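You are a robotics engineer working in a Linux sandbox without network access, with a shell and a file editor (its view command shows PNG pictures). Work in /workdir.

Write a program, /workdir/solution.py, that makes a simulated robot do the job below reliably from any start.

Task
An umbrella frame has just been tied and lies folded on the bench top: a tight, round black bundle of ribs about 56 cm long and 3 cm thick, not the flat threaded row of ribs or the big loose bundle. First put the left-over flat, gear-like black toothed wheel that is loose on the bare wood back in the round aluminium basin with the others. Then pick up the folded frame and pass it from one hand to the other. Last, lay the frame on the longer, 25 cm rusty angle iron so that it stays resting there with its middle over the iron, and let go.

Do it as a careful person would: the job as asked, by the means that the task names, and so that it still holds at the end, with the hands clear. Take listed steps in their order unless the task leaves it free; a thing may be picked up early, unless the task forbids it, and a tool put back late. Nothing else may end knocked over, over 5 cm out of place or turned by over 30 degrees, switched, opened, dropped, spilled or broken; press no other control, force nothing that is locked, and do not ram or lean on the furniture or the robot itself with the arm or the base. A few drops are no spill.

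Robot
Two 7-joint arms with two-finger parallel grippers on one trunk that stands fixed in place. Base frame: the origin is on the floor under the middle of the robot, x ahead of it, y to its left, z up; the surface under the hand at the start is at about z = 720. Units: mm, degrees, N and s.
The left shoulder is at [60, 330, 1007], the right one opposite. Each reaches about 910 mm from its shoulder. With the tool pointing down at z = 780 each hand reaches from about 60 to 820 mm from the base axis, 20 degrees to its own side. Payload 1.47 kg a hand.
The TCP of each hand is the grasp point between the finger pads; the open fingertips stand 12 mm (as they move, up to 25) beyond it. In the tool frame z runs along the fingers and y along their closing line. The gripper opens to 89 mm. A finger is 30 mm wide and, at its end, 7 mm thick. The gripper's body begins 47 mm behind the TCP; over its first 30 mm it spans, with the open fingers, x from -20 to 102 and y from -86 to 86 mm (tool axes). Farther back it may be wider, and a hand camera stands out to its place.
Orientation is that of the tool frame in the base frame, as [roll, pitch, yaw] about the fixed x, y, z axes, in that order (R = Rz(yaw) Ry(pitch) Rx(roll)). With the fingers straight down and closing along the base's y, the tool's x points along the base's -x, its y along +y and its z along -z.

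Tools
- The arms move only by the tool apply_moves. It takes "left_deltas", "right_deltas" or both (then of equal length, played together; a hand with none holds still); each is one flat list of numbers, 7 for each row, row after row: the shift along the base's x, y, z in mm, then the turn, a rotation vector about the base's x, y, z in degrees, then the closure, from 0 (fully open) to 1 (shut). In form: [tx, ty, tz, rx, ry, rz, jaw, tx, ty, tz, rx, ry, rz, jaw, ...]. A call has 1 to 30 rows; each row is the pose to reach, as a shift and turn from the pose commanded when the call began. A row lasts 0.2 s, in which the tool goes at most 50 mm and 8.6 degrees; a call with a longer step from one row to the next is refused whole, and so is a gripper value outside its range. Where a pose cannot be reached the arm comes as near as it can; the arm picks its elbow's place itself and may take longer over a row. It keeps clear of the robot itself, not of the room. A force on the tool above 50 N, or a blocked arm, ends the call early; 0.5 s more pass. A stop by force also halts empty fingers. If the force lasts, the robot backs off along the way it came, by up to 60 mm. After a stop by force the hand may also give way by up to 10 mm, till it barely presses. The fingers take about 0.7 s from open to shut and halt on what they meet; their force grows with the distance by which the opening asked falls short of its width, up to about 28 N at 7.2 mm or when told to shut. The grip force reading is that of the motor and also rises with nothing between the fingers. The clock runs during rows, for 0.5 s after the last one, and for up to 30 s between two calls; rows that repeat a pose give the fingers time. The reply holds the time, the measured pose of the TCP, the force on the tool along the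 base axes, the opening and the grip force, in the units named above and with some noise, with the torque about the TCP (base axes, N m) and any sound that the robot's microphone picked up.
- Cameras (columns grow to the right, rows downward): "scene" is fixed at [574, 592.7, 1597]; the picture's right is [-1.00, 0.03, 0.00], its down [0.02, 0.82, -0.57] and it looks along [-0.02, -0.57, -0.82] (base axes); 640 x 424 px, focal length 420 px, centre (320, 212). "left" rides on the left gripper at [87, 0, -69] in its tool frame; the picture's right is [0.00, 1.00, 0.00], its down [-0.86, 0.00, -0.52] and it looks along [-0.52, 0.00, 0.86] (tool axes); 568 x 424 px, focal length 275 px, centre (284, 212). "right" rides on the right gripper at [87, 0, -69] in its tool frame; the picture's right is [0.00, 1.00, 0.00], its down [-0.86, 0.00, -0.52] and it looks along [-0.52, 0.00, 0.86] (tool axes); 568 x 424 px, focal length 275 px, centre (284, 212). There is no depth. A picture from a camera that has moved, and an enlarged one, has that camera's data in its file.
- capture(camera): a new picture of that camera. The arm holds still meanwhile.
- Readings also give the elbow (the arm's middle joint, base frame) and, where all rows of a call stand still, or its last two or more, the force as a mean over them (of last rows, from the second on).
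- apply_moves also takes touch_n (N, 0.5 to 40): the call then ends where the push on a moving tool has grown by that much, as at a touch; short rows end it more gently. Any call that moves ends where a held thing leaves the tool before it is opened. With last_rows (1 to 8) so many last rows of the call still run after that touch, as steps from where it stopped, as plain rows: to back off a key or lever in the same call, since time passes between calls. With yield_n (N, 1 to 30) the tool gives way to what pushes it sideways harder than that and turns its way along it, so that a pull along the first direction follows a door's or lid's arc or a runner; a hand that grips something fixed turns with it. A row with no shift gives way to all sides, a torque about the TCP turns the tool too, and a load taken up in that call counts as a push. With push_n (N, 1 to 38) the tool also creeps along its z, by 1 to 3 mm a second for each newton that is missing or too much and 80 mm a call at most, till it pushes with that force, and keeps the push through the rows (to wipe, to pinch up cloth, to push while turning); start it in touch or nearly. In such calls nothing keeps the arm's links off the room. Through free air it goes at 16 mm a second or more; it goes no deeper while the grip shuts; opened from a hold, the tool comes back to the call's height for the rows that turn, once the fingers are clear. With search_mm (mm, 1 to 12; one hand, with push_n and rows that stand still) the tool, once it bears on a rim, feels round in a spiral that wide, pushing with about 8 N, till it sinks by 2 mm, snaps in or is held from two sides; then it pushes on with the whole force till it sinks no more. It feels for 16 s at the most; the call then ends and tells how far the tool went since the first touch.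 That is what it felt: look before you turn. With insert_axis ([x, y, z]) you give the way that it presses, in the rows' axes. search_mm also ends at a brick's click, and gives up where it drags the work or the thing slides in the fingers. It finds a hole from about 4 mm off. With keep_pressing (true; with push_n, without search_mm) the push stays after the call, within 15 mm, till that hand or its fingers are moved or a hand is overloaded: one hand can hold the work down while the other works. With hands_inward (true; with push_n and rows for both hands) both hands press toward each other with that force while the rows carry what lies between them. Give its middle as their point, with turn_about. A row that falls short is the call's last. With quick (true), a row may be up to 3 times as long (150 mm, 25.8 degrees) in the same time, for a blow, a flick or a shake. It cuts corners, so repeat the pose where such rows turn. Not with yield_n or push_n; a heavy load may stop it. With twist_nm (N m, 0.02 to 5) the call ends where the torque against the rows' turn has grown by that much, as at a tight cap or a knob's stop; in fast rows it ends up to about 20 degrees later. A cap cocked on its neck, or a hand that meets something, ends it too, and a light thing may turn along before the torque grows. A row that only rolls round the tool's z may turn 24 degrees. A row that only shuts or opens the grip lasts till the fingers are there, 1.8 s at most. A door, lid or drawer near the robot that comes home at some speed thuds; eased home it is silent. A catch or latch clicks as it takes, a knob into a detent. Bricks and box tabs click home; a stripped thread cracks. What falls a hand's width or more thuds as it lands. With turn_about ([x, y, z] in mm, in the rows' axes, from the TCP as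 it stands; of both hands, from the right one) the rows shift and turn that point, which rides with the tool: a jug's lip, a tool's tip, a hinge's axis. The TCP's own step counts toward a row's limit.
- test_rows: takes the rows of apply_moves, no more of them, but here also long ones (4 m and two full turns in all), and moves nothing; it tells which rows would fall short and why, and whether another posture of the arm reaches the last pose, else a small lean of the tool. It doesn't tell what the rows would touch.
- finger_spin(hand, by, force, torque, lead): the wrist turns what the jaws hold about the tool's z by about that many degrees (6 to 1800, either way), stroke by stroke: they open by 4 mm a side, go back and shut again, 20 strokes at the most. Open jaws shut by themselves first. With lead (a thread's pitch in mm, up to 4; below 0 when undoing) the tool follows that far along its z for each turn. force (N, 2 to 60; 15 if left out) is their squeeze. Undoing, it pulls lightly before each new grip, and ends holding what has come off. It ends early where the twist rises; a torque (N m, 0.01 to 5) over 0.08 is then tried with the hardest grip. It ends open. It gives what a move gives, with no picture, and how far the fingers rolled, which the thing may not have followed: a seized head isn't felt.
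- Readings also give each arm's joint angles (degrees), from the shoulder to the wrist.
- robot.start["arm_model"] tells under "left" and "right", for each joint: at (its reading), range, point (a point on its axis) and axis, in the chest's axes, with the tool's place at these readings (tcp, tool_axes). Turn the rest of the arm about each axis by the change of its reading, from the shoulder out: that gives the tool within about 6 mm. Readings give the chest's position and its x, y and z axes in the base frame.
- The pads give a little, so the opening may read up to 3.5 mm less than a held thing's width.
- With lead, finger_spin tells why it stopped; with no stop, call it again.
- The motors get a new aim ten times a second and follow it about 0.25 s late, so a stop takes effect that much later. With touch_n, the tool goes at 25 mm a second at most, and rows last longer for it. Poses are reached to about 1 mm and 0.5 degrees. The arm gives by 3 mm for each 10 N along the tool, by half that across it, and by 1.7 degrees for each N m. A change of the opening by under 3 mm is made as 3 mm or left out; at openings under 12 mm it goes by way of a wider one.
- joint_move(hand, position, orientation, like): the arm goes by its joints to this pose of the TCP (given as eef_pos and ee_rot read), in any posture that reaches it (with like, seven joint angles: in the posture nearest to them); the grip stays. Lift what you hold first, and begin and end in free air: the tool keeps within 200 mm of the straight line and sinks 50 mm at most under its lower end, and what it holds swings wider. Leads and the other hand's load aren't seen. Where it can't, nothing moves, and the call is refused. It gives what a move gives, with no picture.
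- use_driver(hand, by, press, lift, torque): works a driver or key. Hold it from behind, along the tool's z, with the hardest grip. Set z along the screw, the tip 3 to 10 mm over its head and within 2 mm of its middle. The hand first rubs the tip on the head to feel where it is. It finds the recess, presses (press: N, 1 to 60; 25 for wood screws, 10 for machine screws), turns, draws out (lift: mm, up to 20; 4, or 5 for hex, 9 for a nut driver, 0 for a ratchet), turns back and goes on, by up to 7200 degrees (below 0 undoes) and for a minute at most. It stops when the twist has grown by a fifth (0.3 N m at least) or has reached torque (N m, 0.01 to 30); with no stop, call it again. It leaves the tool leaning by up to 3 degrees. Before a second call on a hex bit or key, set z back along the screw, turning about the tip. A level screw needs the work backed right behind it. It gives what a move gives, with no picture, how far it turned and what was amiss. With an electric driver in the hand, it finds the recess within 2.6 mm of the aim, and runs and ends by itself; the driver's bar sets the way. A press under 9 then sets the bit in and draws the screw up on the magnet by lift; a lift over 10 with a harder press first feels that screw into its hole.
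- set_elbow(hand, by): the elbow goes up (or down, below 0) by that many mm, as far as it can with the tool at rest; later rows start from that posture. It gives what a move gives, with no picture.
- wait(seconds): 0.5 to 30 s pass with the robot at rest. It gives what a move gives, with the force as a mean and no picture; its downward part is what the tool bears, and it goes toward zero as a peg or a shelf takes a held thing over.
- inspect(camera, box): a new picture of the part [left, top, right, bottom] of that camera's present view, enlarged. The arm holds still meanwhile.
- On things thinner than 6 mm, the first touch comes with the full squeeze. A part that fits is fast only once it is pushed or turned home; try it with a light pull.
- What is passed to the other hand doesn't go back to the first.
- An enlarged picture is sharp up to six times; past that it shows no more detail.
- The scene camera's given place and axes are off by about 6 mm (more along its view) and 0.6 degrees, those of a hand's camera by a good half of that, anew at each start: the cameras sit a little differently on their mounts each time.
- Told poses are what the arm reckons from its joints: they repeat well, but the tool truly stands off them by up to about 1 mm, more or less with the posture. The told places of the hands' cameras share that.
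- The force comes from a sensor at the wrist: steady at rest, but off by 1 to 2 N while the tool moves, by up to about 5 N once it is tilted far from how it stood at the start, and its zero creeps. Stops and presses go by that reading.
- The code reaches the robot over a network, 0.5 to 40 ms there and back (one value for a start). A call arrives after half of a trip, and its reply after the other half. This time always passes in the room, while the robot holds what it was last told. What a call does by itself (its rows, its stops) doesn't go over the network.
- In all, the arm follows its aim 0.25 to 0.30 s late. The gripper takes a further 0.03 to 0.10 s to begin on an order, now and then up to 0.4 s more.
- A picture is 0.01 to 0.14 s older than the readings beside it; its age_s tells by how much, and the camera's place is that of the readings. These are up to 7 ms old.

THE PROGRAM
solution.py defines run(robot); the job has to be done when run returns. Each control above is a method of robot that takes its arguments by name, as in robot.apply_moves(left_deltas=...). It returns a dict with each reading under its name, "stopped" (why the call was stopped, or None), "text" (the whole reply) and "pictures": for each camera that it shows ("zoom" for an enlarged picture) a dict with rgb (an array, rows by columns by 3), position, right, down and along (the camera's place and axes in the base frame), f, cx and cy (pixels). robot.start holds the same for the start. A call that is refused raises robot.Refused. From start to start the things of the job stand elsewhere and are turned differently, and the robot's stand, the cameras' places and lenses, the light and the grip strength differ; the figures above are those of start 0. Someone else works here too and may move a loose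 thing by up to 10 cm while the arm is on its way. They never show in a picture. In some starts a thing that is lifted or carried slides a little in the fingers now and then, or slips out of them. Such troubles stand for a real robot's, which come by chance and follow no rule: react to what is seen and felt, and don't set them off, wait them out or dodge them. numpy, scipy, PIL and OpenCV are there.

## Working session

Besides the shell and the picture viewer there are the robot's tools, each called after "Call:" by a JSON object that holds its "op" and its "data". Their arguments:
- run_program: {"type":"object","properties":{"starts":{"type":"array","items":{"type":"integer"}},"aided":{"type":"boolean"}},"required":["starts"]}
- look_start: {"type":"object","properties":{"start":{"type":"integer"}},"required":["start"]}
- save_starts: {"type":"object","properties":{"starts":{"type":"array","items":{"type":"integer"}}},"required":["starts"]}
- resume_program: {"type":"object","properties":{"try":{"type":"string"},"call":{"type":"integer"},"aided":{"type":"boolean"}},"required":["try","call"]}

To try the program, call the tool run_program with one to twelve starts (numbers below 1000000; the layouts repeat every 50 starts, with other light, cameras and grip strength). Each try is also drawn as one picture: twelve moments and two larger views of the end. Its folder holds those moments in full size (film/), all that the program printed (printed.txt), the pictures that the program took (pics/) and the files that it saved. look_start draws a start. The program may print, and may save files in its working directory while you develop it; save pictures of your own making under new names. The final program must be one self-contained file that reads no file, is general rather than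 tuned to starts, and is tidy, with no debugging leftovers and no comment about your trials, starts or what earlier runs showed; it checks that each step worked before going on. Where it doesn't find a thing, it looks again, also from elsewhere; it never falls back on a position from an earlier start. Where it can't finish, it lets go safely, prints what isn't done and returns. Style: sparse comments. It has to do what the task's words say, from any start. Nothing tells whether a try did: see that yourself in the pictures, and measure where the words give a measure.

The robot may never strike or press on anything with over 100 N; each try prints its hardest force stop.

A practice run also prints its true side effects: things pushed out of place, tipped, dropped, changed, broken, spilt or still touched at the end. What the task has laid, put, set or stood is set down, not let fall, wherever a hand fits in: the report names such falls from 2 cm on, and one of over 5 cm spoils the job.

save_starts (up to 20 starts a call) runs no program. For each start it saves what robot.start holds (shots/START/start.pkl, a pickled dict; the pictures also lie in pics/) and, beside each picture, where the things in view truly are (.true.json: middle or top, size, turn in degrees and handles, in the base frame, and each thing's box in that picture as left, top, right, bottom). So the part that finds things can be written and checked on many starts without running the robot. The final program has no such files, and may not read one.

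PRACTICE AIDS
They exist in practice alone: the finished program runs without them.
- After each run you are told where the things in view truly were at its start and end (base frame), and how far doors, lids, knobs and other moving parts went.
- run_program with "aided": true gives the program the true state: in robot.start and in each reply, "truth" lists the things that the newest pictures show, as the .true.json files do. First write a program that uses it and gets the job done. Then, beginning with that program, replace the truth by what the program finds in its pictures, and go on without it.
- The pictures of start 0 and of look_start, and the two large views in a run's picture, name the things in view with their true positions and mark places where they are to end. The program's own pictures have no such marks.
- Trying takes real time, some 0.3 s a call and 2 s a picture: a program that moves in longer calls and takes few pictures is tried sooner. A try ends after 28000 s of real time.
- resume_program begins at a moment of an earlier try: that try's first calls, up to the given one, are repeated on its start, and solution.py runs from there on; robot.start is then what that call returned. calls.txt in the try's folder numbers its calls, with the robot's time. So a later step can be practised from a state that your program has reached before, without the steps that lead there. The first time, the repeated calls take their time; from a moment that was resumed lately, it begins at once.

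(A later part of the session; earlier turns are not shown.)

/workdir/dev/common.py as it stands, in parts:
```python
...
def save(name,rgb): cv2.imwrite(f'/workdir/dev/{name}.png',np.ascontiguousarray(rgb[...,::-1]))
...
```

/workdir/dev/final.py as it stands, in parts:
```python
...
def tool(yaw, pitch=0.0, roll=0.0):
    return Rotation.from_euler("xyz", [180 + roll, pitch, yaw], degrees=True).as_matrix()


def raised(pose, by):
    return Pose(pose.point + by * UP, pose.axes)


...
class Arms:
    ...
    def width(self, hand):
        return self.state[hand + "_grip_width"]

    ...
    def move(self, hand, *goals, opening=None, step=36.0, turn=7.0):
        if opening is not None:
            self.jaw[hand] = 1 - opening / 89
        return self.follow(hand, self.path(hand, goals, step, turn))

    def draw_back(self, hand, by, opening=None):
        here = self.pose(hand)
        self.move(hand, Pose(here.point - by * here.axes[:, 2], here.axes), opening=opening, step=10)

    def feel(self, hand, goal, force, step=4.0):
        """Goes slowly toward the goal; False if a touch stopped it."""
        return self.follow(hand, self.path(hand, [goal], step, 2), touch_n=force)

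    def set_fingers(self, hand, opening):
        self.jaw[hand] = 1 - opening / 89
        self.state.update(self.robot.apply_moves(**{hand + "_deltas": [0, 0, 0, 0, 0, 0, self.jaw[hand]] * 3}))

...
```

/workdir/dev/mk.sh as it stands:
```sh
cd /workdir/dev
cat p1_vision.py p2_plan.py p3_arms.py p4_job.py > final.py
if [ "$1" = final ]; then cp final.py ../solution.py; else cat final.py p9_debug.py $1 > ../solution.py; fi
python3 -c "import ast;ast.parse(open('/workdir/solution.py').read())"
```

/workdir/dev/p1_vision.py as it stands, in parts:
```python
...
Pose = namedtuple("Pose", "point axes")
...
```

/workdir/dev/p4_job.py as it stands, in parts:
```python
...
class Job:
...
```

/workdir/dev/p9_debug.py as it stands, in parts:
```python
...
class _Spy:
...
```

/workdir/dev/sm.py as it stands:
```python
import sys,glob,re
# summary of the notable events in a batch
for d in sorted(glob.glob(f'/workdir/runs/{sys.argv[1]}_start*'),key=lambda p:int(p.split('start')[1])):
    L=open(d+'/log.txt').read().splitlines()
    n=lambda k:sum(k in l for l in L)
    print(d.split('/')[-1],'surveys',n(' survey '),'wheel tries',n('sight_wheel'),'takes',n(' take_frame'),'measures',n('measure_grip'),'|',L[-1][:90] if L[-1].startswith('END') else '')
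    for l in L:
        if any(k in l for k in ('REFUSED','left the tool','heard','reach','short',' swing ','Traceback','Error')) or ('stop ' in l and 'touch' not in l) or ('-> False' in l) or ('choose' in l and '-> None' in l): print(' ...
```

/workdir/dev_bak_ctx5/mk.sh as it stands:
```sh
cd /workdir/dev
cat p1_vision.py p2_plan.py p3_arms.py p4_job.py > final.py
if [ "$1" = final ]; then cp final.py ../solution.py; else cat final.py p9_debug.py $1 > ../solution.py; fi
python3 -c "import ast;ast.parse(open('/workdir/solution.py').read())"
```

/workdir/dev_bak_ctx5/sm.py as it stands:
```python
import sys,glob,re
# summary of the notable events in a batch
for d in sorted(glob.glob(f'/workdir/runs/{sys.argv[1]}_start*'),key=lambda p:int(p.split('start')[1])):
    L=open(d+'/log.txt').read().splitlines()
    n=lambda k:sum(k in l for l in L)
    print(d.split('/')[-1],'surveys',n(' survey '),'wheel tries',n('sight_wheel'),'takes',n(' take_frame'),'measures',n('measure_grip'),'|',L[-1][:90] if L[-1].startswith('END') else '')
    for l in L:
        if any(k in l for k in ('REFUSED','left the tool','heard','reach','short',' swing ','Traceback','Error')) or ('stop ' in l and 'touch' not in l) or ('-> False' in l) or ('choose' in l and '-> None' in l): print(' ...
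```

Call:
{"op": "run_program", "data": {"starts": [200,202,206,210,212,216,219,225], "aided": true}}

```text
start 200: the program ran to its end; ended at 143 s after 85 calls; force stops 0; side effects: none; picture: runs/034_start200/film.png
truly, at the start (base frame, mm): fallen notch middle [771.0, -120.0, 726.0], turned -131.0 degrees; aluminium basin middle [650.0, 248.0, 750.0], turned -90.0 degrees; folded umbrella frame middle [490.0, -170.0, 733.0], turned -90.0 degrees; angle iron rest middle [675.0, -266.0, 734.0], turned 137.0 degrees; threaded umbrella rib middle [387.0, 172.0, 722.0], turned 95.0 degrees; threaded umbrella rib middle [382.0, 171.0, 722.0], turned 95.0 degrees; threaded umbrella rib middle [377.0, 171.0, 722.0], turned 95.0 degrees; threaded umbrella rib middle [372.0, 171.0, 722.0], turned 95.0 degrees; threaded umbrella rib middle [368.0, 170.0, 722.0], turned 95.0 degrees; threaded umbrella rib middle [363.0, 170.0, 722.0], turned 95.0 degrees; threaded umbrella rib middle [358.0, 169.0, 722.0], turned 95.0 degrees; threaded umbrella rib middle [353.0, 169.0, 722.0], turned 95.0 degrees; yellow long-shanked nippers middle [475.0, 326.0, 725.0], turned -107.0 degrees; stretcher middle [375.0, 315.0, 724.0], turned to -0.0 degrees (shut 0.0, open 165.0); stretcher middle [370.0, 315.0, 724.0], turned to -0.0 degrees (shut 0.0, open 165.0); handle of the yellow long-shanked nippers middle [445.0, 331.0, 725.0], turned to 15.0 degrees (shut 0.0, open 15.0)
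truly, at the end (base frame, mm): fallen notch middle [567.0, 239.0, 780.0], turned -126.0 degrees; aluminium basin middle [650.0, 248.0, 750.0], turned -90.0 degrees; folded umbrella frame middle [679.0, -259.0, 760.0], turned -128.0 degrees; angle iron rest middle [675.0, -266.0, 734.0], turned 137.0 degrees; yellow long-shanked nippers middle [475.0, 326.0, 725.0], turned -107.0 degrees; threaded umbrella rib middle [387.0, 172.0, 722.0], turned 95.0 degrees; threaded umbrella rib middle [382.0, 171.0, 722.0], turned 95.0 degrees; threaded umbrella rib middle [377.0, 171.0, 722.0], turned 95.0 degrees; threaded umbrella rib middle [372.0, 171.0, 722.0], turned 95.0 degrees; threaded umbrella rib middle [368.0, 170.0, 722.0], turned 95.0 degrees; threaded umbrella rib middle [363.0, 170.0, 722.0], turned 95.0 degrees; handle of the yellow long-shanked nippers middle [445.0, 331.0, 725.0], turned to 15.0 degrees (shut 0.0, open 15.0); threaded umbrella rib middle [358.0, 169.0, 722.0], turned 95.0 degrees; threaded umbrella rib middle [353.0, 169.0, 722.0], turned 95.0 degrees; stretcher middle [375.0, 315.0, 724.0], turned to -0.0 degrees (shut 0.0, open 165.0); stretcher middle [370.0, 315.0, 724.0], turned to -0.0 degrees (shut 0.0, open 165.0)
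truly, parts that move: stretcher turns from 0 (shut) to 165 (open) degrees: -0 at the start, -0 to -0 on the way, -0 at the end; stretcher turns from 0 (shut) to 165 (open) degrees: -0 at the start, -0 to -0 on the way, -0 at the end; handle of the yellow long-shanked nippers turns from 0 (shut) to 15 (open) degrees: 15 at the start, 15 to 15 on the way, 15 at the end; stretcher turns from 0 (shut) to 165 (open) degrees: -0 at the start, -0 to -0 on the way, -0 at the end; stretcher turns from 0 (shut) to 165 (open) degrees: -0 at the start, -0 to -0 on the way, -0 at the end; stretcher turns from 0 (shut) to 165 (open) degrees: -0 at the start, -0 to -0 on the way, -0 at the end; stretcher turns from 0 (shut) to 165 (open) degrees: -0 at the start, -0 to -0 on the way, -0 at the end; stretcher turns from 0 (shut) to 165 (open) degrees: -0 at the start, -0 to -0 on the way, -0 at the end
END across -7.8 along 1.8 z 760 skew 5 tilt 6 wheel r 83 z 780

start 202: the program ran to its end; ended at 132 s after 80 calls; force stops 0; side effects: none; picture: runs/034_start202/film.png
truly, at the start (base frame, mm): fallen notch middle [537.0, -46.0, 726.0], turned -7.0 degrees; aluminium basin middle [550.0, 298.0, 750.0], turned -90.0 degrees; folded umbrella frame middle [390.0, -120.0, 733.0], turned -90.0 degrees; angle iron rest middle [715.0, -230.0, 734.0], turned 102.0 degrees; threaded umbrella rib middle [287.0, 222.0, 722.0], turned 95.0 degrees; threaded umbrella rib middle [282.0, 221.0, 722.0], turned 95.0 degrees; threaded umbrella rib middle [277.0, 221.0, 722.0], turned 95.0 degrees; threaded umbrella rib middle [272.0, 221.0, 722.0], turned 95.0 degrees; threaded umbrella rib middle [268.0, 220.0, 722.0], turned 95.0 degrees; threaded umbrella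 rib middle [263.0, 220.0, 722.0], turned 95.0 degrees; threaded umbrella rib middle [258.0, 219.0, 722.0], turned 95.0 degrees; yellow long-shanked nippers middle [375.0, 376.0, 725.0], turned -107.0 degrees; threaded umbrella rib middle [253.0, 219.0, 722.0], turned 95.0 degrees; handle of the yellow long-shanked nippers middle [345.0, 381.0, 725.0], turned to 15.0 degrees (shut 0.0, open 15.0); stretcher middle [275.0, 365.0, 724.0], turned to -0.0 degrees (shut 0.0, open 165.0); stretcher middle [270.0, 365.0, 724.0], turned to -0.0 degrees (shut 0.0, open 165.0)
truly, at the end (base frame, mm): fallen notch middle [482.0, 275.0, 777.0], turned 23.0 degrees; aluminium basin middle [550.0, 298.0, 750.0], turned -90.0 degrees; folded umbrella frame middle [705.0, -220.0, 760.0], turned -147.0 degrees; angle iron rest middle [715.0, -230.0, 734.0], turned 102.0 degrees; microfibre cloth middle [882.0, -232.0, 723.0], its own corners [[783.0, -129.0, 725.0], [778.0, -326.0, 723.0], [976.0, -332.0, 723.0], [981.0, -135.0, 724.0]], 100% lying open; yellow long-shanked nippers middle [375.0, 376.0, 725.0], turned -107.0 degrees
truly, parts that move: handle of the yellow long-shanked nippers turns from 0 (shut) to 15 (open) degrees: 15 at the start, 15 to 15 on the way, 15 at the end; stretcher turns from 0 (shut) to 165 (open) degrees: -0 at the start, -0 to -0 on the way, -0 at the end; stretcher turns from 0 (shut) to 165 (open) degrees: -0 at the start, -0 to -0 on the way, -0 at the end; stretcher turns from 0 (shut) to 165 (open) degrees: -0 at the start, -0 to -0 on the way, -0 at the end; stretcher turns from 0 (shut) to 165 (open) degrees: -0 at the start, -0 to -0 on the way, -0 at the end; stretcher turns from 0 (shut) to 165 (open) degrees: -0 at the start,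 -0 to -0 on the way, -0 at the end; spare end of the tie wire of the set turns from -130 (shut) to 130 (open) degrees: 0 at the start, 0 to 0 on the way, -0 at the end; spare end of the tie wire of the set turns from -130 (shut) to 130 (open) degrees: 0 at the start, 0 to 0 on the way, 0 at the end
END across 7.7 along 11.9 z 760 skew 21 tilt 6 wheel r 72 z 777

start 206: the program ran to its end; ended at 127 s after 79 calls; force stops 0; side effects: none; picture: runs/034_start206/film.png
truly, at the start (base frame, mm): fallen notch middle [484.0, -89.0, 726.0], turned -163.0 degrees; aluminium basin middle [600.0, 248.0, 750.0], turned -90.0 degrees; folded umbrella frame middle [440.0, -170.0, 733.0], turned -90.0 degrees; angle iron rest middle [667.0, -436.0, 734.0], turned 23.0 degrees; threaded umbrella rib middle [337.0, 172.0, 722.0], turned 95.0 degrees; threaded umbrella rib middle [332.0, 171.0, 722.0], turned 95.0 degrees; threaded umbrella rib middle [327.0, 171.0, 722.0], turned 95.0 degrees; threaded umbrella rib middle [322.0, 171.0, 722.0], turned 95.0 degrees; threaded umbrella rib middle [318.0, 170.0, 722.0], turned 95.0 degrees; threaded umbrella rib middle [313.0, 170.0, 722.0], turned 95.0 degrees; threaded umbrella rib middle [308.0, 169.0, 722.0], turned 95.0 degrees; threaded umbrella rib middle [303.0, 169.0, 722.0], turned 95.0 degrees; yellow long-shanked nippers middle [425.0, 326.0, 725.0], turned -107.0 degrees; handle of the yellow long-shanked nippers middle [395.0, 331.0, 725.0], turned to 15.0 degrees (shut 0.0, open 15.0); stretcher middle [325.0, 315.0, 724.0], turned to -0.0 degrees (shut 0.0, open 165.0); stretcher middle [320.0, 315.0, 724.0], turned to -0.0 degrees (shut 0.0, open 165.0)
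truly, at the end (base frame, mm): fallen notch middle [524.0, 246.0, 780.0], turned -147.0 degrees; aluminium basin middle [600.0, 248.0, 750.0], turned -90.0 degrees; folded umbrella frame middle [662.0, -426.0, 760.0], turned -72.0 degrees; angle iron rest middle [667.0, -436.0, 734.0], turned 23.0 degrees; threaded umbrella rib middle [337.0, 172.0, 722.0], turned 95.0 degrees; threaded umbrella rib middle [332.0, 171.0, 722.0], turned 95.0 degrees; handle of the yellow long-shanked nippers middle [395.0, 331.0, 725.0], turned to 15.0 degrees (shut 0.0, open 15.0); threaded umbrella rib middle [327.0, 171.0, 722.0], turned 95.0 degrees; threaded umbrella rib middle [322.0, 171.0, 722.0], turned 95.0 degrees; threaded umbrella rib middle [318.0, 170.0, 722.0], turned 95.0 degrees; threaded umbrella rib middle [313.0, 170.0, 722.0], turned 95.0 degrees; threaded umbrella rib middle [308.0, 169.0, 722.0], turned 95.0 degrees; threaded umbrella rib middle [303.0, 169.0, 722.0], turned 95.0 degrees
truly, parts that move: handle of the yellow long-shanked nippers turns from 0 (shut) to 15 (open) degrees: 15 at the start, 15 to 15 on the way, 15 at the end; stretcher turns from 0 (shut) to 165 (open) degrees: -0 at the start, -0 to -0 on the way, -0 at the end; stretcher turns from 0 (shut) to 165 (open) degrees: -0 at the start, -0 to -0 on the way, -0 at the end; stretcher turns from 0 (shut) to 165 (open) degrees: -0 at the start, -0 to -0 on the way, -0 at the end; stretcher turns from 0 (shut) to 165 (open) degrees: -0 at the start, -0 to -0 on the way, -0 at the end; spare end of the tie wire of the set turns from -130 (shut) to 130 (open) degrees: 0 at the start, 0 to 0 on the way, 0 at the end; tie wire of the set turns from -130 (shut) to 130 (open) degrees: -0 at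 the start, -0 to -0 on the way, -0 at the end; spare end of the tie wire of the set turns from -130 (shut) to 130 (open) degrees: 0 at the start, 0 to 0 on the way, 0 at the end
END across 11.2 along -0.7 z 760 skew -5 tilt 6 wheel r 76 z 780

start 210: the program ran to its end; ended at 134 s after 79 calls; force stops 0; side effects: none; picture: runs/034_start210/film.png
truly, at the start (base frame, mm): fallen notch middle [612.0, -165.0, 726.0], turned 137.0 degrees; aluminium basin middle [600.0, 198.0, 750.0], turned -90.0 degrees; folded umbrella frame middle [440.0, -220.0, 733.0], turned -90.0 degrees; angle iron rest middle [744.0, -432.0, 734.0], turned 101.0 degrees; threaded umbrella rib middle [337.0, 122.0, 722.0], turned 95.0 degrees; threaded umbrella rib middle [332.0, 121.0, 722.0], turned 95.0 degrees; threaded umbrella rib middle [327.0, 121.0, 722.0], turned 95.0 degrees; threaded umbrella rib middle [322.0, 121.0, 722.0], turned 95.0 degrees; threaded umbrella rib middle [318.0, 120.0, 722.0], turned 95.0 degrees; threaded umbrella rib middle [313.0, 120.0, 722.0], turned 95.0 degrees; yellow long-shanked nippers middle [425.0, 276.0, 725.0], turned -107.0 degrees; threaded umbrella rib middle [308.0, 119.0, 722.0], turned 95.0 degrees; threaded umbrella rib middle [303.0, 119.0, 722.0], turned 95.0 degrees; handle of the yellow long-shanked nippers middle [395.0, 281.0, 725.0], turned to 15.0 degrees (shut 0.0, open 15.0); stretcher middle [325.0, 265.0, 724.0], turned to -0.0 degrees (shut 0.0, open 165.0); stretcher middle [320.0, 265.0, 724.0], turned to -0.0 degrees (shut 0.0, open 165.0)
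truly, at the end (base frame, mm): fallen notch middle [539.0, 190.0, 778.0], turned 108.0 degrees; aluminium basin middle [600.0, 198.0, 750.0], turned -90.0 degrees; folded umbrella frame middle [734.0, -427.0, 760.0], turned -164.0 degrees; angle iron rest middle [744.0, -432.0, 734.0], turned 101.0 degrees; yellow long-shanked nippers middle [425.0, 276.0, 725.0], turned -107.0 degrees; handle of the yellow long-shanked nippers middle [395.0, 281.0, 725.0], turned to 15.0 degrees (shut 0.0, open 15.0); threaded umbrella rib middle [337.0, 122.0, 722.0], turned 95.0 degrees; threaded umbrella rib middle [332.0, 121.0, 722.0], turned 95.0 degrees; threaded umbrella rib middle [327.0, 121.0, 722.0], turned 95.0 degrees; threaded umbrella rib middle [322.0, 121.0, 722.0], turned 95.0 degrees; threaded umbrella rib middle [318.0, 120.0, 722.0], turned 95.0 degrees; threaded umbrella rib middle [313.0, 120.0, 722.0], turned 95.0 degrees; threaded umbrella rib middle [308.0, 119.0, 722.0], turned 95.0 degrees; stretcher middle [325.0, 265.0, 724.0], turned to -0.0 degrees (shut 0.0, open 165.0); threaded umbrella rib middle [303.0, 119.0, 722.0], turned 95.0 degrees; stretcher middle [320.0, 265.0, 724.0], turned to -0.0 degrees (shut 0.0, open 165.0)
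truly, parts that move: handle of the yellow long-shanked nippers turns from 0 (shut) to 15 (open) degrees: 15 at the start, 15 to 15 on the way, 15 at the end; stretcher turns from 0 (shut) to 165 (open) degrees: -0 at the start, -0 to -0 on the way, -0 at the end; stretcher turns from 0 (shut) to 165 (open) degrees: -0 at the start, -0 to -0 on the way, -0 at the end; stretcher turns from 0 (shut) to 165 (open) degrees: -0 at the start, -0 to -0 on the way, -0 at the end; stretcher turns from 0 (shut) to 165 (open) degrees: -0 at the start, -0 to -0 on the way, -0 at the end; stretcher turns from 0 (shut) to 165 (open) degrees: -0 at the start, -0 to -0 on the way, -0 at the end; stretcher turns from 0 (shut) to 165 (open) degrees: -0 at the start, -0 to -0 on the way, -0 at the end; stretcher turns from 0 (shut) to 165 (open) degrees: -0 at the start, -0 to -0 on the way, -0 at the end
END across 8.9 along 6.8 z 760 skew 5 tilt 6 wheel r 62 z 778

start 212: the program ran to its end; ended at 131 s after 81 calls; force stops 0; side effects: something was spilt; picture: runs/034_start212/film.png
truly, at the start (base frame, mm): fallen notch middle [592.0, -71.0, 726.0], turned -102.0 degrees; aluminium basin middle [600.0, 248.0, 750.0], turned -90.0 degrees; folded umbrella frame middle [440.0, -170.0, 733.0], turned -90.0 degrees; angle iron rest middle [758.0, -141.0, 734.0], turned -99.0 degrees; threaded umbrella rib middle [337.0, 172.0, 722.0], turned 95.0 degrees; threaded umbrella rib middle [332.0, 171.0, 722.0], turned 95.0 degrees; threaded umbrella rib middle [327.0, 171.0, 722.0], turned 95.0 degrees; threaded umbrella rib middle [322.0, 171.0, 722.0], turned 95.0 degrees; threaded umbrella rib middle [318.0, 170.0, 722.0], turned 95.0 degrees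; threaded umbrella rib middle [313.0, 170.0, 722.0], turned 95.0 degrees; threaded umbrella rib middle [308.0, 169.0, 722.0], turned 95.0 degrees; threaded umbrella rib middle [303.0, 169.0, 722.0], turned 95.0 degrees; yellow long-shanked nippers middle [425.0, 326.0, 725.0], turned -107.0 degrees; handle of the yellow long-shanked nippers middle [395.0, 331.0, 725.0], turned to 15.0 degrees (shut 0.0, open 15.0); stretcher middle [325.0, 315.0, 724.0], turned to -0.0 degrees (shut 0.0, open 165.0); stretcher middle [320.0, 315.0, 724.0], turned to -0.0 degrees (shut 0.0, open 165.0)
truly, at the end (base frame, mm): fallen notch middle [529.0, 237.0, 769.0], turned 147.0 degrees; aluminium basin middle [600.0, 248.0, 750.0], turned -90.0 degrees; folded umbrella frame middle [750.0, -125.0, 760.0], turned 167.0 degrees; angle iron rest middle [758.0, -141.0, 734.0], turned -99.0 degrees; yellow long-shanked nippers middle [425.0, 326.0, 725.0], turned -107.0 degrees; threaded umbrella rib middle [337.0, 172.0, 722.0], turned 95.0 degrees; threaded umbrella rib middle [332.0, 171.0, 722.0], turned 95.0 degrees; handle of the yellow long-shanked nippers middle [395.0, 331.0, 725.0], turned to 15.0 degrees (shut 0.0, open 15.0); threaded umbrella rib middle [327.0, 171.0, 722.0], turned 95.0 degrees; threaded umbrella rib middle [322.0, 171.0, 722.0], turned 95.0 degrees; threaded umbrella rib middle [318.0, 170.0, 722.0], turned 95.0 degrees; threaded umbrella rib middle [313.0, 170.0, 722.0], turned 95.0 degrees; threaded umbrella rib middle [308.0, 169.0, 722.0], turned 95.0 degrees; threaded umbrella rib middle [303.0, 169.0, 722.0], turned 95.0 degrees
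truly, parts that move: handle of the yellow long-shanked nippers turns from 0 (shut) to 15 (open) degrees: 15 at the start, 15 to 15 on the way, 15 at the end; stretcher turns from 0 (shut) to 165 (open) degrees: -0 at the start, -0 to -0 on the way, -0 at the end; stretcher turns from 0 (shut) to 165 (open) degrees: -0 at the start, -0 to -0 on the way, -0 at the end; stretcher turns from 0 (shut) to 165 (open) degrees: -0 at the start, -0 to -0 on the way, -0 at the end; stretcher turns from 0 (shut) to 165 (open) degrees: -0 at the start, -0 to -0 on the way, -0 at the end; stretcher turns from 0 (shut) to 165 (open) degrees: -0 at the start, -0 to -0 on the way, -0 at the end; stretcher turns from 0 (shut) to 165 (open) degrees: -0 at the start, -0 to -0 on the way, -0 at the end; spare end of the tie wire of the set turns from -130 (shut) to 130 (open) degrees: 0 at the start, 0 to 0 on the way, 0 at the end
END across -10.4 along -14.6 z 760 skew -4 tilt 6 wheel r 72 z 769

start 216: the program ran to its end; ended at 129 s after 76 calls; force stops 0; side effects: none; picture: runs/034_start216/film.png
truly, at the start (base frame, mm): fallen notch middle [562.0, -140.0, 726.0], turned 79.0 degrees; aluminium basin middle [600.0, 298.0, 750.0], turned -90.0 degrees; folded umbrella frame middle [445.0, -162.0, 733.0], turned -91.0 degrees; angle iron rest middle [679.0, -130.0, 734.0], turned 60.0 degrees; yellow long-shanked nippers middle [425.0, 376.0, 725.0], turned -107.0 degrees; threaded umbrella rib middle [337.0, 222.0, 722.0], turned 95.0 degrees; threaded umbrella rib middle [332.0, 221.0, 722.0], turned 95.0 degrees; threaded umbrella rib middle [327.0, 221.0, 722.0], turned 95.0 degrees; handle of the yellow long-shanked nippers middle [395.0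, 381.0, 725.0], turned to 15.0 degrees (shut 0.0, open 15.0); threaded umbrella rib middle [322.0, 221.0, 722.0], turned 95.0 degrees; threaded umbrella rib middle [318.0, 220.0, 722.0], turned 95.0 degrees; threaded umbrella rib middle [313.0, 220.0, 722.0], turned 95.0 degrees; threaded umbrella rib middle [308.0, 219.0, 722.0], turned 95.0 degrees; threaded umbrella rib middle [303.0, 219.0, 722.0], turned 95.0 degrees; stretcher middle [325.0, 365.0, 724.0], turned to -0.0 degrees (shut 0.0, open 165.0); stretcher middle [320.0, 365.0, 724.0], turned to -0.0 degrees (shut 0.0, open 165.0)
truly, at the end (base frame, mm): fallen notch middle [525.0, 290.0, 779.0], turned 103.0 degrees; aluminium basin middle [600.0, 298.0, 750.0], turned -90.0 degrees; folded umbrella frame middle [673.0, -124.0, 760.0], turned -34.0 degrees; angle iron rest middle [679.0, -130.0, 734.0], turned 60.0 degrees; threaded umbrella rib middle [337.0, 222.0, 722.0], turned 95.0 degrees; threaded umbrella rib middle [332.0, 221.0, 722.0], turned 95.0 degrees; threaded umbrella rib middle [327.0, 221.0, 722.0], turned 95.0 degrees; threaded umbrella rib middle [322.0, 221.0, 722.0], turned 95.0 degrees; threaded umbrella rib middle [318.0, 220.0, 722.0], turned 95.0 degrees; threaded umbrella rib middle [313.0, 220.0, 722.0], turned 95.0 degrees; threaded umbrella rib middle [308.0, 219.0, 722.0], turned 95.0 degrees; threaded umbrella rib middle [303.0, 219.0, 722.0], turned 95.0 degrees
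truly, parts that move: handle of the yellow long-shanked nippers turns from 0 (shut) to 15 (open) degrees: 15 at the start, 15 to 15 on the way, 15 at the end; stretcher turns from 0 (shut) to 165 (open) degrees: -0 at the start, -0 to -0 on the way, -0 at the end; stretcher turns from 0 (shut) to 165 (open) degrees: -0 at the start, -0 to -0 on the way, -0 at the end; stretcher turns from 0 (shut) to 165 (open) degrees: -0 at the start, -0 to -0 on the way, -0 at the end; stretcher turns from 0 (shut) to 165 (open) degrees: -0 at the start, -0 to -0 on the way, -0 at the end; stretcher turns from 0 (shut) to 165 (open) degrees: -0 at the start, -0 to -0 on the way, -0 at the end; stretcher turns from 0 (shut) to 165 (open) degrees: -0 at the start, -0 to -0 on the way, -0 at the end; spare end of the tie wire of the set turns from -130 (shut) to 130 (open) degrees: -0 at the start, -0 to -0 on the way, -0 at the end
END across 8.2 along 2.2 z 760 skew -4 tilt 6 wheel r 75 z 779

start 219: the program ran to its end; ended at 123 s after 76 calls; force stops 0; side effects: none; picture: runs/034_start219/film.png
truly, at the start (base frame, mm): fallen notch middle [529.0, -46.0, 726.0], turned -138.0 degrees; aluminium basin middle [550.0, 248.0, 750.0], turned -90.0 degrees; folded umbrella frame middle [390.0, -170.0, 733.0], turned -90.0 degrees; angle iron rest middle [313.0, -248.0, 734.0], turned 99.0 degrees; threaded umbrella rib middle [287.0, 172.0, 722.0], turned 95.0 degrees; threaded umbrella rib middle [282.0, 171.0, 722.0], turned 95.0 degrees; threaded umbrella rib middle [277.0, 171.0, 722.0], turned 95.0 degrees; threaded umbrella rib middle [272.0, 171.0, 722.0], turned 95.0 degrees; threaded umbrella rib middle [268.0, 170.0, 722.0], turned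 95.0 degrees; threaded umbrella rib middle [263.0, 170.0, 722.0], turned 95.0 degrees; threaded umbrella rib middle [258.0, 169.0, 722.0], turned 95.0 degrees; threaded umbrella rib middle [253.0, 169.0, 722.0], turned 95.0 degrees; yellow long-shanked nippers middle [375.0, 326.0, 725.0], turned -107.0 degrees; handle of the yellow long-shanked nippers middle [345.0, 331.0, 725.0], turned to 15.0 degrees (shut 0.0, open 15.0); stretcher middle [275.0, 315.0, 724.0], turned to -0.0 degrees (shut 0.0, open 165.0); stretcher middle [270.0, 315.0, 724.0], turned to -0.0 degrees (shut 0.0, open 165.0)
truly, at the end (base frame, mm): fallen notch middle [466.0, 239.0, 777.0], turned -118.0 degrees; aluminium basin middle [550.0, 248.0, 750.0], turned -90.0 degrees; folded umbrella frame middle [320.0, -256.0, 760.0], turned -131.0 degrees; angle iron rest middle [313.0, -248.0, 734.0], turned 99.0 degrees; yellow long-shanked nippers middle [375.0, 326.0, 725.0], turned -107.0 degrees; microfibre cloth middle [882.0, -282.0, 723.0], its own corners [[783.0, -179.0, 725.0], [778.0, -376.0, 723.0], [976.0, -382.0, 723.0], [981.0, -185.0, 724.0]], 100% lying open; handle of the yellow long-shanked nippers middle [345.0, 331.0, 725.0], turned to 15.0 degrees (shut 0.0, open 15.0); threaded umbrella rib middle [287.0, 172.0, 722.0], turned 95.0 degrees
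truly, parts that move: handle of the yellow long-shanked nippers turns from 0 (shut) to 15 (open) degrees: 15 at the start, 15 to 15 on the way, 15 at the end; stretcher turns from 0 (shut) to 165 (open) degrees: -0 at the start, -0 to -0 on the way, -0 at the end; stretcher turns from 0 (shut) to 165 (open) degrees: -0 at the start, -0 to -0 on the way, -0 at the end; stretcher turns from 0 (shut) to 165 (open) degrees: -0 at the start, -0 to -0 on the way, -0 at the end; stretcher turns from 0 (shut) to 165 (open) degrees: -0 at the start, -0 to -0 on the way, -0 at the end; stretcher turns from 0 (shut) to 165 (open) degrees: -0 at the start, -0 to -0 on the way, -0 at the end; stretcher turns from 0 (shut) to 165 (open) degrees: -0 at the start, -0 to -0 on the way, -0 at the end; spare end of the tie wire of the set turns from -130 (shut) to 130 (open) degrees: 0 at the start, 0 to 0 on the way, -0 at the end
END across -5.7 along -9.0 z 760 skew 40 tilt 8 wheel r 84 z 777

start 225: the program ran to its end; ended at 131 s after 84 calls; force stops 0; side effects: none; picture: runs/034_start225/film.png
truly, at the start (base frame, mm): fallen notch middle [334.0, -45.0, 726.0], turned 65.0 degrees; aluminium basin middle [550.0, 248.0, 750.0], turned -90.0 degrees; folded umbrella frame middle [390.0, -170.0, 733.0], turned -90.0 degrees; angle iron rest middle [656.0, -66.0, 734.0], turned -124.0 degrees; grey-green phone middle [705.0, 485.0, 738.0], turned -79.0 degrees; yellow long-shanked nippers middle [375.0, 326.0, 725.0], turned -107.0 degrees; handle of the yellow long-shanked nippers middle [345.0, 331.0, 725.0], turned to 15.0 degrees (shut 0.0, open 15.0); clear rivet box middle [374.0, 464.0, 732.0], turned -98.0 degrees; stiff wire middle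 [504.0, 592.0, 725.0], turned to 0.0 degrees (shut -130.0, open 130.0); stiff wire middle [502.0, 592.0, 725.0], turned to 0.0 degrees (shut -130.0, open 130.0); stiff wire middle [507.0, 594.0, 725.0], turned to 0.0 degrees (shut -130.0, open 130.0); stretcher middle [275.0, 315.0, 724.0], turned to -0.0 degrees (shut 0.0, open 165.0); stretcher middle [270.0, 315.0, 724.0], turned to -0.0 degrees (shut 0.0, open 165.0); orange tin middle [510.0, 630.0, 746.0], turned -76.0 degrees; stretcher middle [265.0, 315.0, 724.0], turned to -0.0 degrees (shut 0.0, open 165.0); stiff wire middle [505.0, 623.0, 725.0], turned -76.0 degrees
truly, at the end (base frame, mm): fallen notch middle [538.0, 157.0, 776.0], turned 32.0 degrees; aluminium basin middle [550.0, 248.0, 750.0], turned -90.0 degrees; folded umbrella frame middle [646.0, -57.0, 760.0], turned -28.0 degrees; angle iron rest middle [656.0, -66.0, 734.0], turned -124.0 degrees; yellow long-shanked nippers middle [375.0, 326.0, 725.0], turned -107.0 degrees; microfibre cloth middle [882.0, -282.0, 723.0], its own corners [[783.0, -179.0, 725.0], [778.0, -376.0, 723.0], [976.0, -382.0, 723.0], [981.0, -185.0, 724.0]], 100% lying open; handle of the yellow long-shanked nippers middle [345.0, 331.0, 725.0], turned to 15.0 degrees (shut 0.0, open 15.0); threaded umbrella rib middle [287.0, 172.0, 722.0], turned 95.0 degrees
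truly, parts that move: handle of the yellow long-shanked nippers turns from 0 (shut) to 15 (open) degrees: 15 at the start, 15 to 15 on the way, 15 at the end; stiff wire turns from -130 (shut) to 130 (open) degrees: 0 at the start, 0 to 0 on the way, 0 at the end; stiff wire turns from -130 (shut) to 130 (open) degrees: 0 at the start, 0 to 0 on the way, 0 at the end; stiff wire turns from -130 (shut) to 130 (open) degrees: 0 at the start, 0 to 0 on the way, 0 at the end; stretcher turns from 0 (shut) to 165 (open) degrees: -0 at the start, -0 to -0 on the way, -0 at the end; stretcher turns from 0 (shut) to 165 (open) degrees: -0 at the start, -0 to -0 on the way, -0 at the end; stretcher turns from 0 (shut) to 165 (open) degrees: -0 at the start, -0 to -0 on the way, -0 at the end; spare end of the tie wire of the set turns from -130 (shut) to 130 (open) degrees: 0 at the start, 0 to 0 on the way, 0 at the end
END across -13.3 along -1.9 z 760 skew 6 tilt 6 wheel r 92 z 776
```

```bash
cd /workdir && python3 dev/sm.py 034; for s in 200 202 206 210 212 216 219 225; do echo == $s; grep -B1 -A4 "hollows" runs/034_start$s/log.txt | grep -E "hollows|choose \(left\)|stop|set_fing" | cut -c1-170; done; sed -n 1,22p runs/034_start212/log.txt | cut -c1-200; ls runs/034_start212/pics | grep png | tr '\n' ' '
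```

```text
034_start200 surveys 3 wheel tries 3 takes 1 measures 3 | END across -7.8 along 1.8 z 760 skew 5 tilt 6 wheel r 83 z 780
034_start202 surveys 3 wheel tries 1 takes 1 measures 4 | END across 7.7 along 11.9 z 760 skew 21 tilt 6 wheel r 72 z 777
034_start206 surveys 3 wheel tries 1 takes 1 measures 4 | END across 11.2 along -0.7 z 760 skew -5 tilt 6 wheel r 76 z 780
034_start210 surveys 3 wheel tries 3 takes 1 measures 3 | END across 8.9 along 6.8 z 760 skew 5 tilt 6 wheel r 62 z 778
034_start212 surveys 3 wheel tries 1 takes 1 measures 4 | END across -10.4 along -14.6 z 760 skew -4 tilt 6 wheel r 72 z 769
034_start216 surveys 3 wheel tries 1 takes 1 measures 3 | END across 8.2 along 2.2 z 760 skew -4 tilt 6 wheel r 75 z 779
034_start219 surveys 3 wheel tries 1 takes 1 measures 3 | END across -5.7 along -9.0 z 760 skew 40 tilt 8 wheel r 84 z 777
034_start225 surveys 3 wheel tries 3 takes 1 measures 3 | END across -13.3 along -1.9 z 760 skew 6 tilt 6 wheel r 92 z 776
== 200
hollows [650. 248. 780.] 14 ('52.7', ([-94. ,  32. ,  13.5])) median 53.4
hollows [650. 248. 780.] 20 ('51.6', ([-85. ,  -8.5,  13.5])) median 52.5
#36 t50 set_fingers (right 34) -> None 34.0
== 202
hollows [544. 292. 780.] 224 ('52.5', ([-67. , -17.5,  13.5])) median 55.0
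hollows [544. 292. 780.] 235 ('51.3', ([-67. , -17.5,  13.5])) median 54.7
#23 t31 choose (left) -> (51.307224 Pose([477.  274.5 799.9] [ 180.    0. -150.])) 
#26 t38 set_fingers (left 34) -> None 33.5
== 206
hollows [592. 248. 780.] 226 ('52.5', ([-85. ,  45.5,  13.5])) median 55.6
hollows [592. 248. 780.] 209 ('52.0', ([-71.5,  -4. ,  13.5])) median 56.5
#23 t36 choose (left) -> (51.991344 Pose([520.5 244.  799.9] [ 180.   -0. -160.])) 
#26 t43 set_fingers (left 34) -> None 33.5
== 210
hollows [586. 198. 780.] 225 ('51.6', ([-53.5,  -8.5,  13.5])) median 54.6
hollows [586. 198. 780.] 157 ('52.1', ([-53.5, -13. ,  13.5])) median 55.0
#29 t40 set_fingers (right 34) -> None 34.0
== 212
hollows [592. 250. 780.] 238 ('53.0', ([-62.5, -17.5,  13.5])) median 55.9
hollows [592. 250. 780.] 221 ('51.9', ([-62.5, -17.5,  13.5])) median 55.7
#23 t29 choose (left) -> (51.90598 Pose([529.5 232.5 799.9] [-180.    0. -160.])) 
#26 t35 set_fingers (left 34) -> None 33.6
== 216
hollows [594. 294. 780.] 228 ('52.9', ([-67. , -17.5,  13.5])) median 56.5
hollows [594. 294. 780.] 224 ('51.9', ([-71.5,  -8.5,  13.5])) median 55.3
#23 t33 choose (left) -> (51.89846 Pose([522.5 285.5 799.9] [-180.    0. -150.])) 
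#26 t40 set_fingers (left 34) -> None 34.0
== 219
hollows [544. 242. 780.] 219 ('52.2', ([-71.5,  -4. ,  13.5])) median 54.9
hollows [544. 242. 780.] 220 ('52.5', ([-71.5,  -4. ,  13.5])) median 56.1
#23 t30 choose (left) -> (52.247627 Pose([472.5 238.  799.9] [ 180.    0. -160.])) 
#26 t36 set_fingers (left 34) -> None 33.6
== 225
hollows [544. 244. 780.] 229 ('53.1', ([-71.5, -13. ,  13.5])) median 55.6
hollows [544. 244. 780.] 228 ('52.0', ([ -4. , -94. ,  13.5])) median 56.1
#31 t38 choose (left) -> (51.965027 Pose([540.  150.  799.9] [-180.    0. -160.])) 
#34 t44 set_fingers (left 34) -> None 33.4
#8 t7 survey (fn) -> True (wheel [594.5 -76.2 726.5] basin [600. 248. 780.] frame Rod([ 441.7 -170.4  733.3] y90.0 e-0.0) iron Rod([ 758.5 -144.   748. ] y81.0 e0.0) front 260.00)
#9 t13 choose (left) -> (0.00 Pose([594.5 -76.2 746.4] [180.   0. 180.])) 
#11 t16 hover (left Pose([594.5 -76.2 791.4] [180.   0. 180.]) 46.00) -> True [  36.   52.    1.   69.   -1.   59. -142.]
#12 t16 sight_wheel (left) -> True (([590.1, -68. , 726.5]), [592.0, -71.0, 726.0])
#15 t20 set_fingers (left 0) -> None 23.5
#16 t22 take_wheel (left) -> True 
#17 t22 choose (left fn) -> (0.01 Pose([600.  248.  799.9] [ 180.    0. -160.])) 
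hollows [592. 250. 780.] 238 ('53.0', ([-62.5, -17.5,  13.5])) median 55.9
hollows [592. 250. 780.] 221 ('51.9', ([-62.5, -17.5,  13.5])) median 55.7
#23 t29 choose (left) -> (51.90598 Pose([529.5 232.5 799.9] [-180.    0. -160.])) 
#26 t35 set_fingers (left 34) -> None 33.6
#29 t38 release (left) -> True [-70.1 -15.4 851.2]
#29 t38 set_wheel_down (left) -> True 
#38 t47 survey (fn) -> True (wheel None basin [600. 248. 780.] frame Rod([ 441.8 -170.4  733.3] y90.0 e-0.0) iron Rod([ 759.  -144.5  748. ] y81.0 e0.0) front 260.00)
#38 t47 choose (left) -> (0.00 Pose([ 441.8 -100.4  746.9] [180.   0.  90.])) 
#38 t47 choose (right) -> (2.10 Pose([ 300. -400. 1080.] [-180.   10. -122.])) 
#41 t64 hover (left Pose([ 441.8 -100.4  791.9] [180.   0.  90.]) 48.00) -> True [ 49.  33.  -1. 102.   1.  45. 138.]
#46 t69 set_fingers (left 0) -> None 26.0
#46 t69 take_frame (left True) -> True (Rod([ 446.1 -169.3  733.3] y89.9 e-0.0) Rod([-68.7   0.   13.4] y180.0 e0.1) ((440.00 -170.00 733.00) -90.00 0 (720.00 746.00)))
#47 t72 carry (left Rod([ 445.6 -169.3  795. ] y-90.0 e0.0)) -> True (([ 50.,  31.,  -2., 101.,   1.,  47., 138.]), 26.0)
#47 t72 choose (right) -> (1.52 Pose([ 300. -400. 1080.] [ 180.   20. -122.])) 
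#49 t73 measure_grip (left view) -> Rod([ 445.9 -167.2  796.4] y-90.2 e-0.3) (Rod([-66.5   0.   12. ] y-180.0 e0.3) ((446.00 -170.00 795.00) -90.00 1 (781.00 809.00)))
000_left.png 000_right.png 000_scene.png 003_left.png 004_right.png 008_left.png 009_right.png 014_left.png 023_left.png 025_left.png 027_left.png 039_left.png 040_right.png 044_left.png 045_right.png 051_left.png 052_right.png 059_right.png 077_left.png 082_left.png 086_left.png 095_left.png 096_right.png 099_left.png 100_right.png 
```

View /workdir/runs/034_start212/film.png

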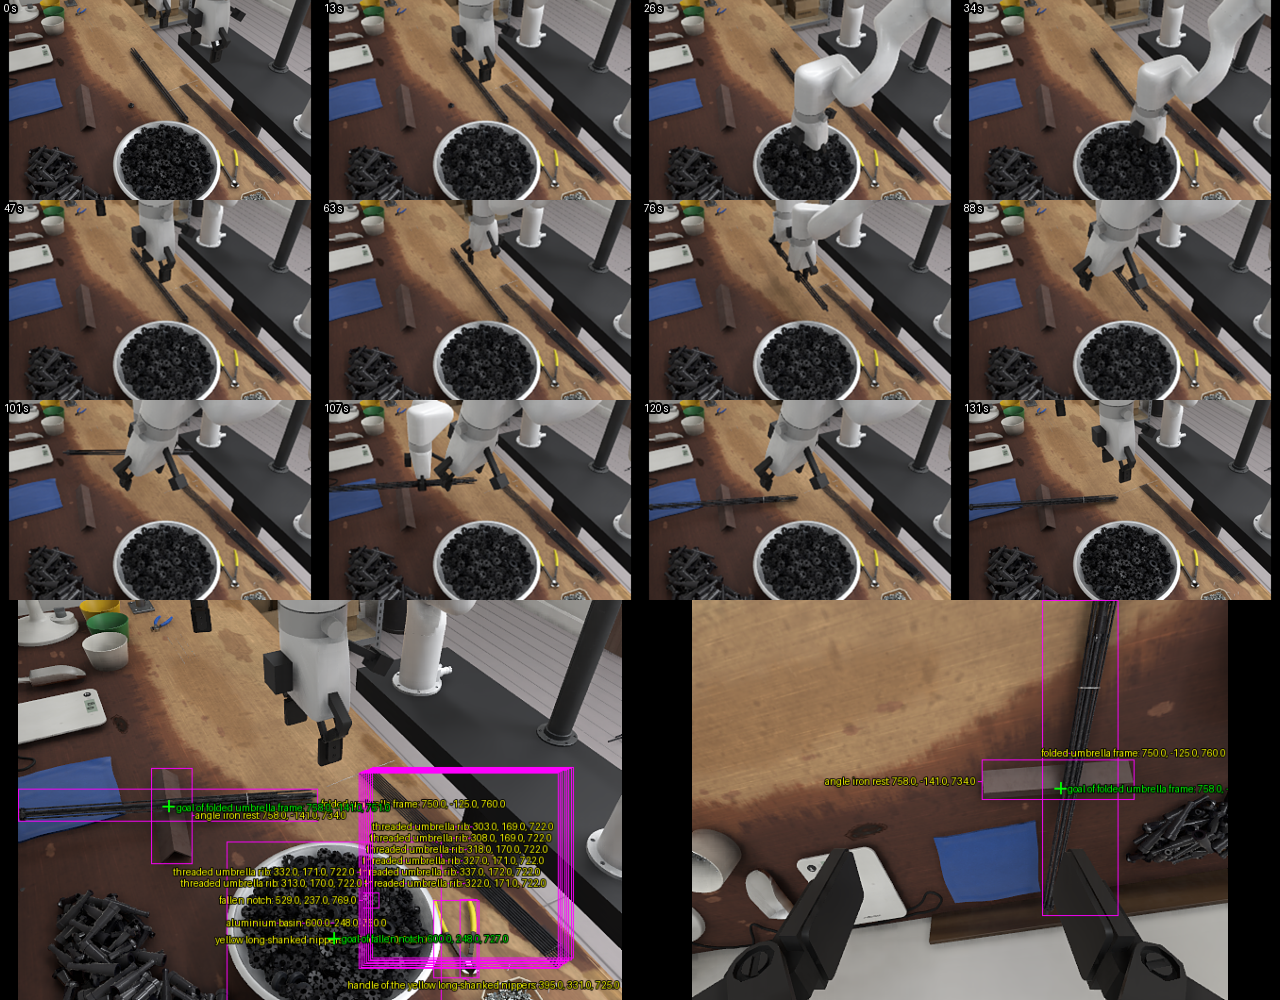

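```bash
cd /workdir && python3 - <<'EOF'
from PIL import Image
import numpy as np,cv2
d='/workdir/runs/034_start212/pics/'
rows=[]
for a,b in (('003','039'),('008','044')):
    A,B=[np.array(Image.open(d+n+'_left.png').convert('RGB')).astype(np.float32) for n in (a,b)]
    D=np.abs(cv2.GaussianBlur(A-B,(0,0),1)).mean(2)
    rows.append(np.hstack([(A/255)**0.6*255,(B/255)**0.6*255,np.dstack([np.clip(D*12,0,255)]*3)]))
Image.fromarray(np.vstack(rows).astype(np.uint8)).save('/workdir/dev/v212.png')
EOF
```

```text
(no output)
```

View /workdir/dev/v212.png

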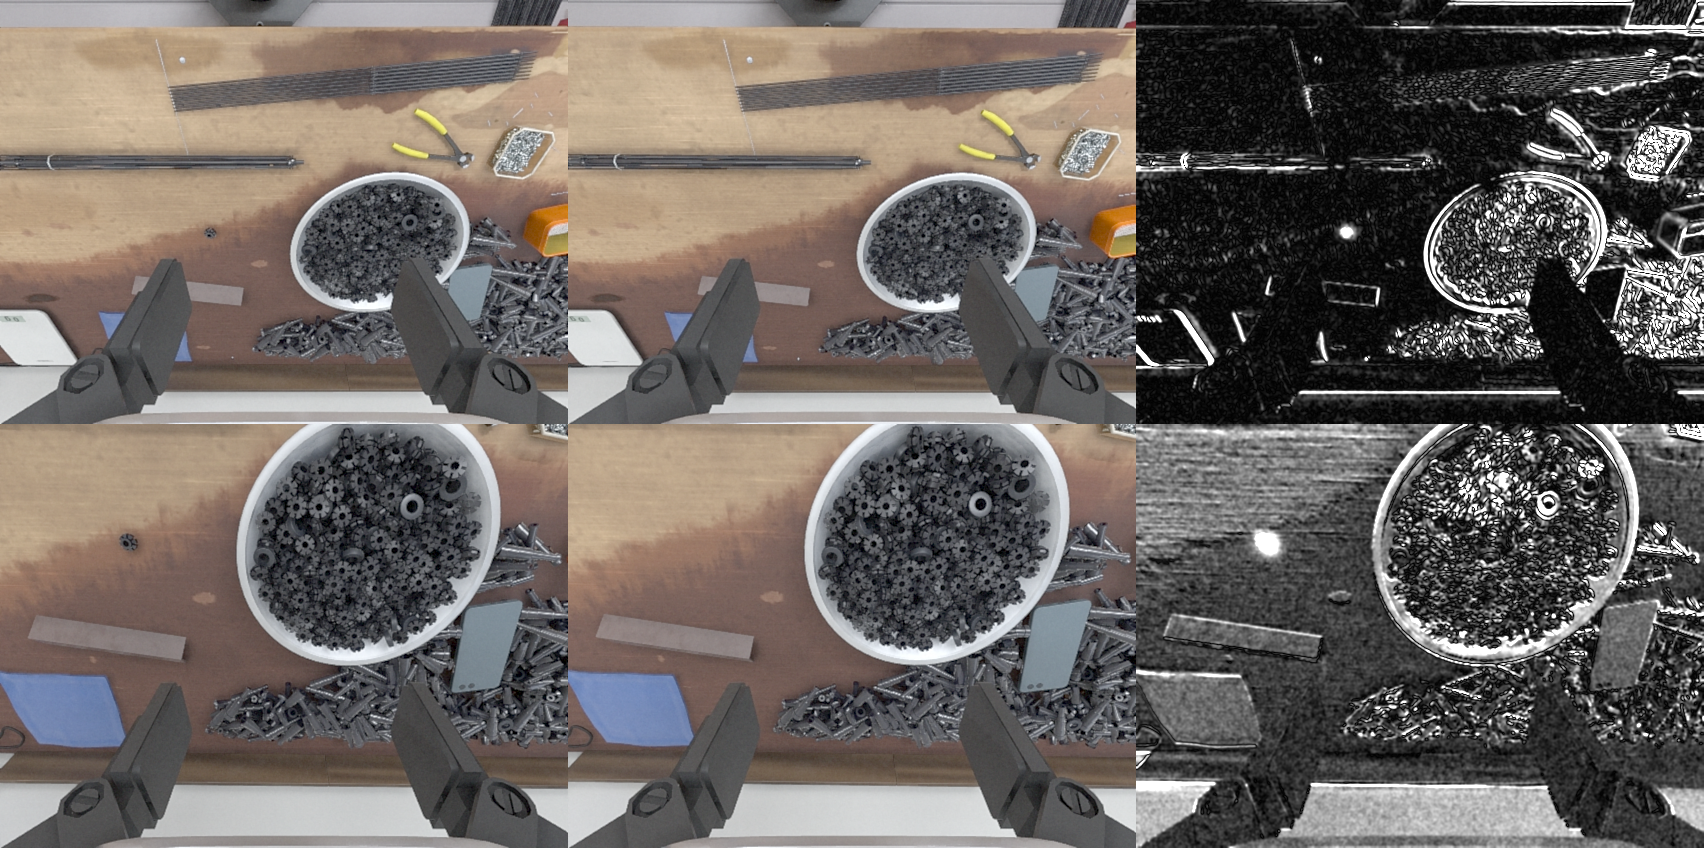

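```bash
cd /workdir/dev && sed -n 16,32p ../runs/034_start212/calls.txt && cat > e_rel.py <<'EOF'


def run(robot):
    import pickle
    global _S
    _S = robot = _Spy(robot)
    job = Job(robot)
    arms = job.arms
    arms.jaw["left"] = 1
    pics = []
    def snap(tag):
        r = robot.capture(camera="left")
        w = [t for t in r.get("truth", []) if t["name"] == "fallen notch"]
        pics.append((r["pictures"]["left"], tuple(arms.pose("left")), arms.width("left")))
        print(tag, arms.pose("left").point, arms.width("left"), arms.state["left_wrist_force"], w and (w[0]["centre"], w[0]["tilt"], w[0]["foot_top_z"]))
    pose = Pose(np.array([529.5, 232.5, 799.9]), tool(-160))
    arms.move("left", raised(pose, 20), step=20); snap("above")
    print(arms.feel("left", pose, 1.5, step=2)); snap("down")
    arms.set_fingers("left", 34); snap("open")
    for rise, opening in ((7, 34), (8, 50), (36, 89)):
        arms.draw_back("left", rise, opening); snap("rise")
    for dy in (0, 40, -40):
        arms.move("left", Pose(np.array([570, 240 + dy, 850.0]), tool(-170))); robot.wait(seconds=0.5); snap("after")
    pickle.dump(pics, open("rel.pkl", "wb"))
EOF
sh mk.sh e_rel.py
```

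```text
16 21.7 s apply_moves
17 21.8 s test_rows
18 25.9 s apply_moves
19 25.9 s capture
20 27.1 s apply_moves
21 27.1 s capture
22 28.6 s apply_moves
23 28.7 s capture
24 30.8 s apply_moves
25 33.7 s apply_moves
26 35.1 s apply_moves
27 36.0 s apply_moves
28 37.0 s apply_moves
29 38.5 s apply_moves
30 39.7 s apply_moves
31 41.2 s joint_move
32 42.7 s joint_move
```

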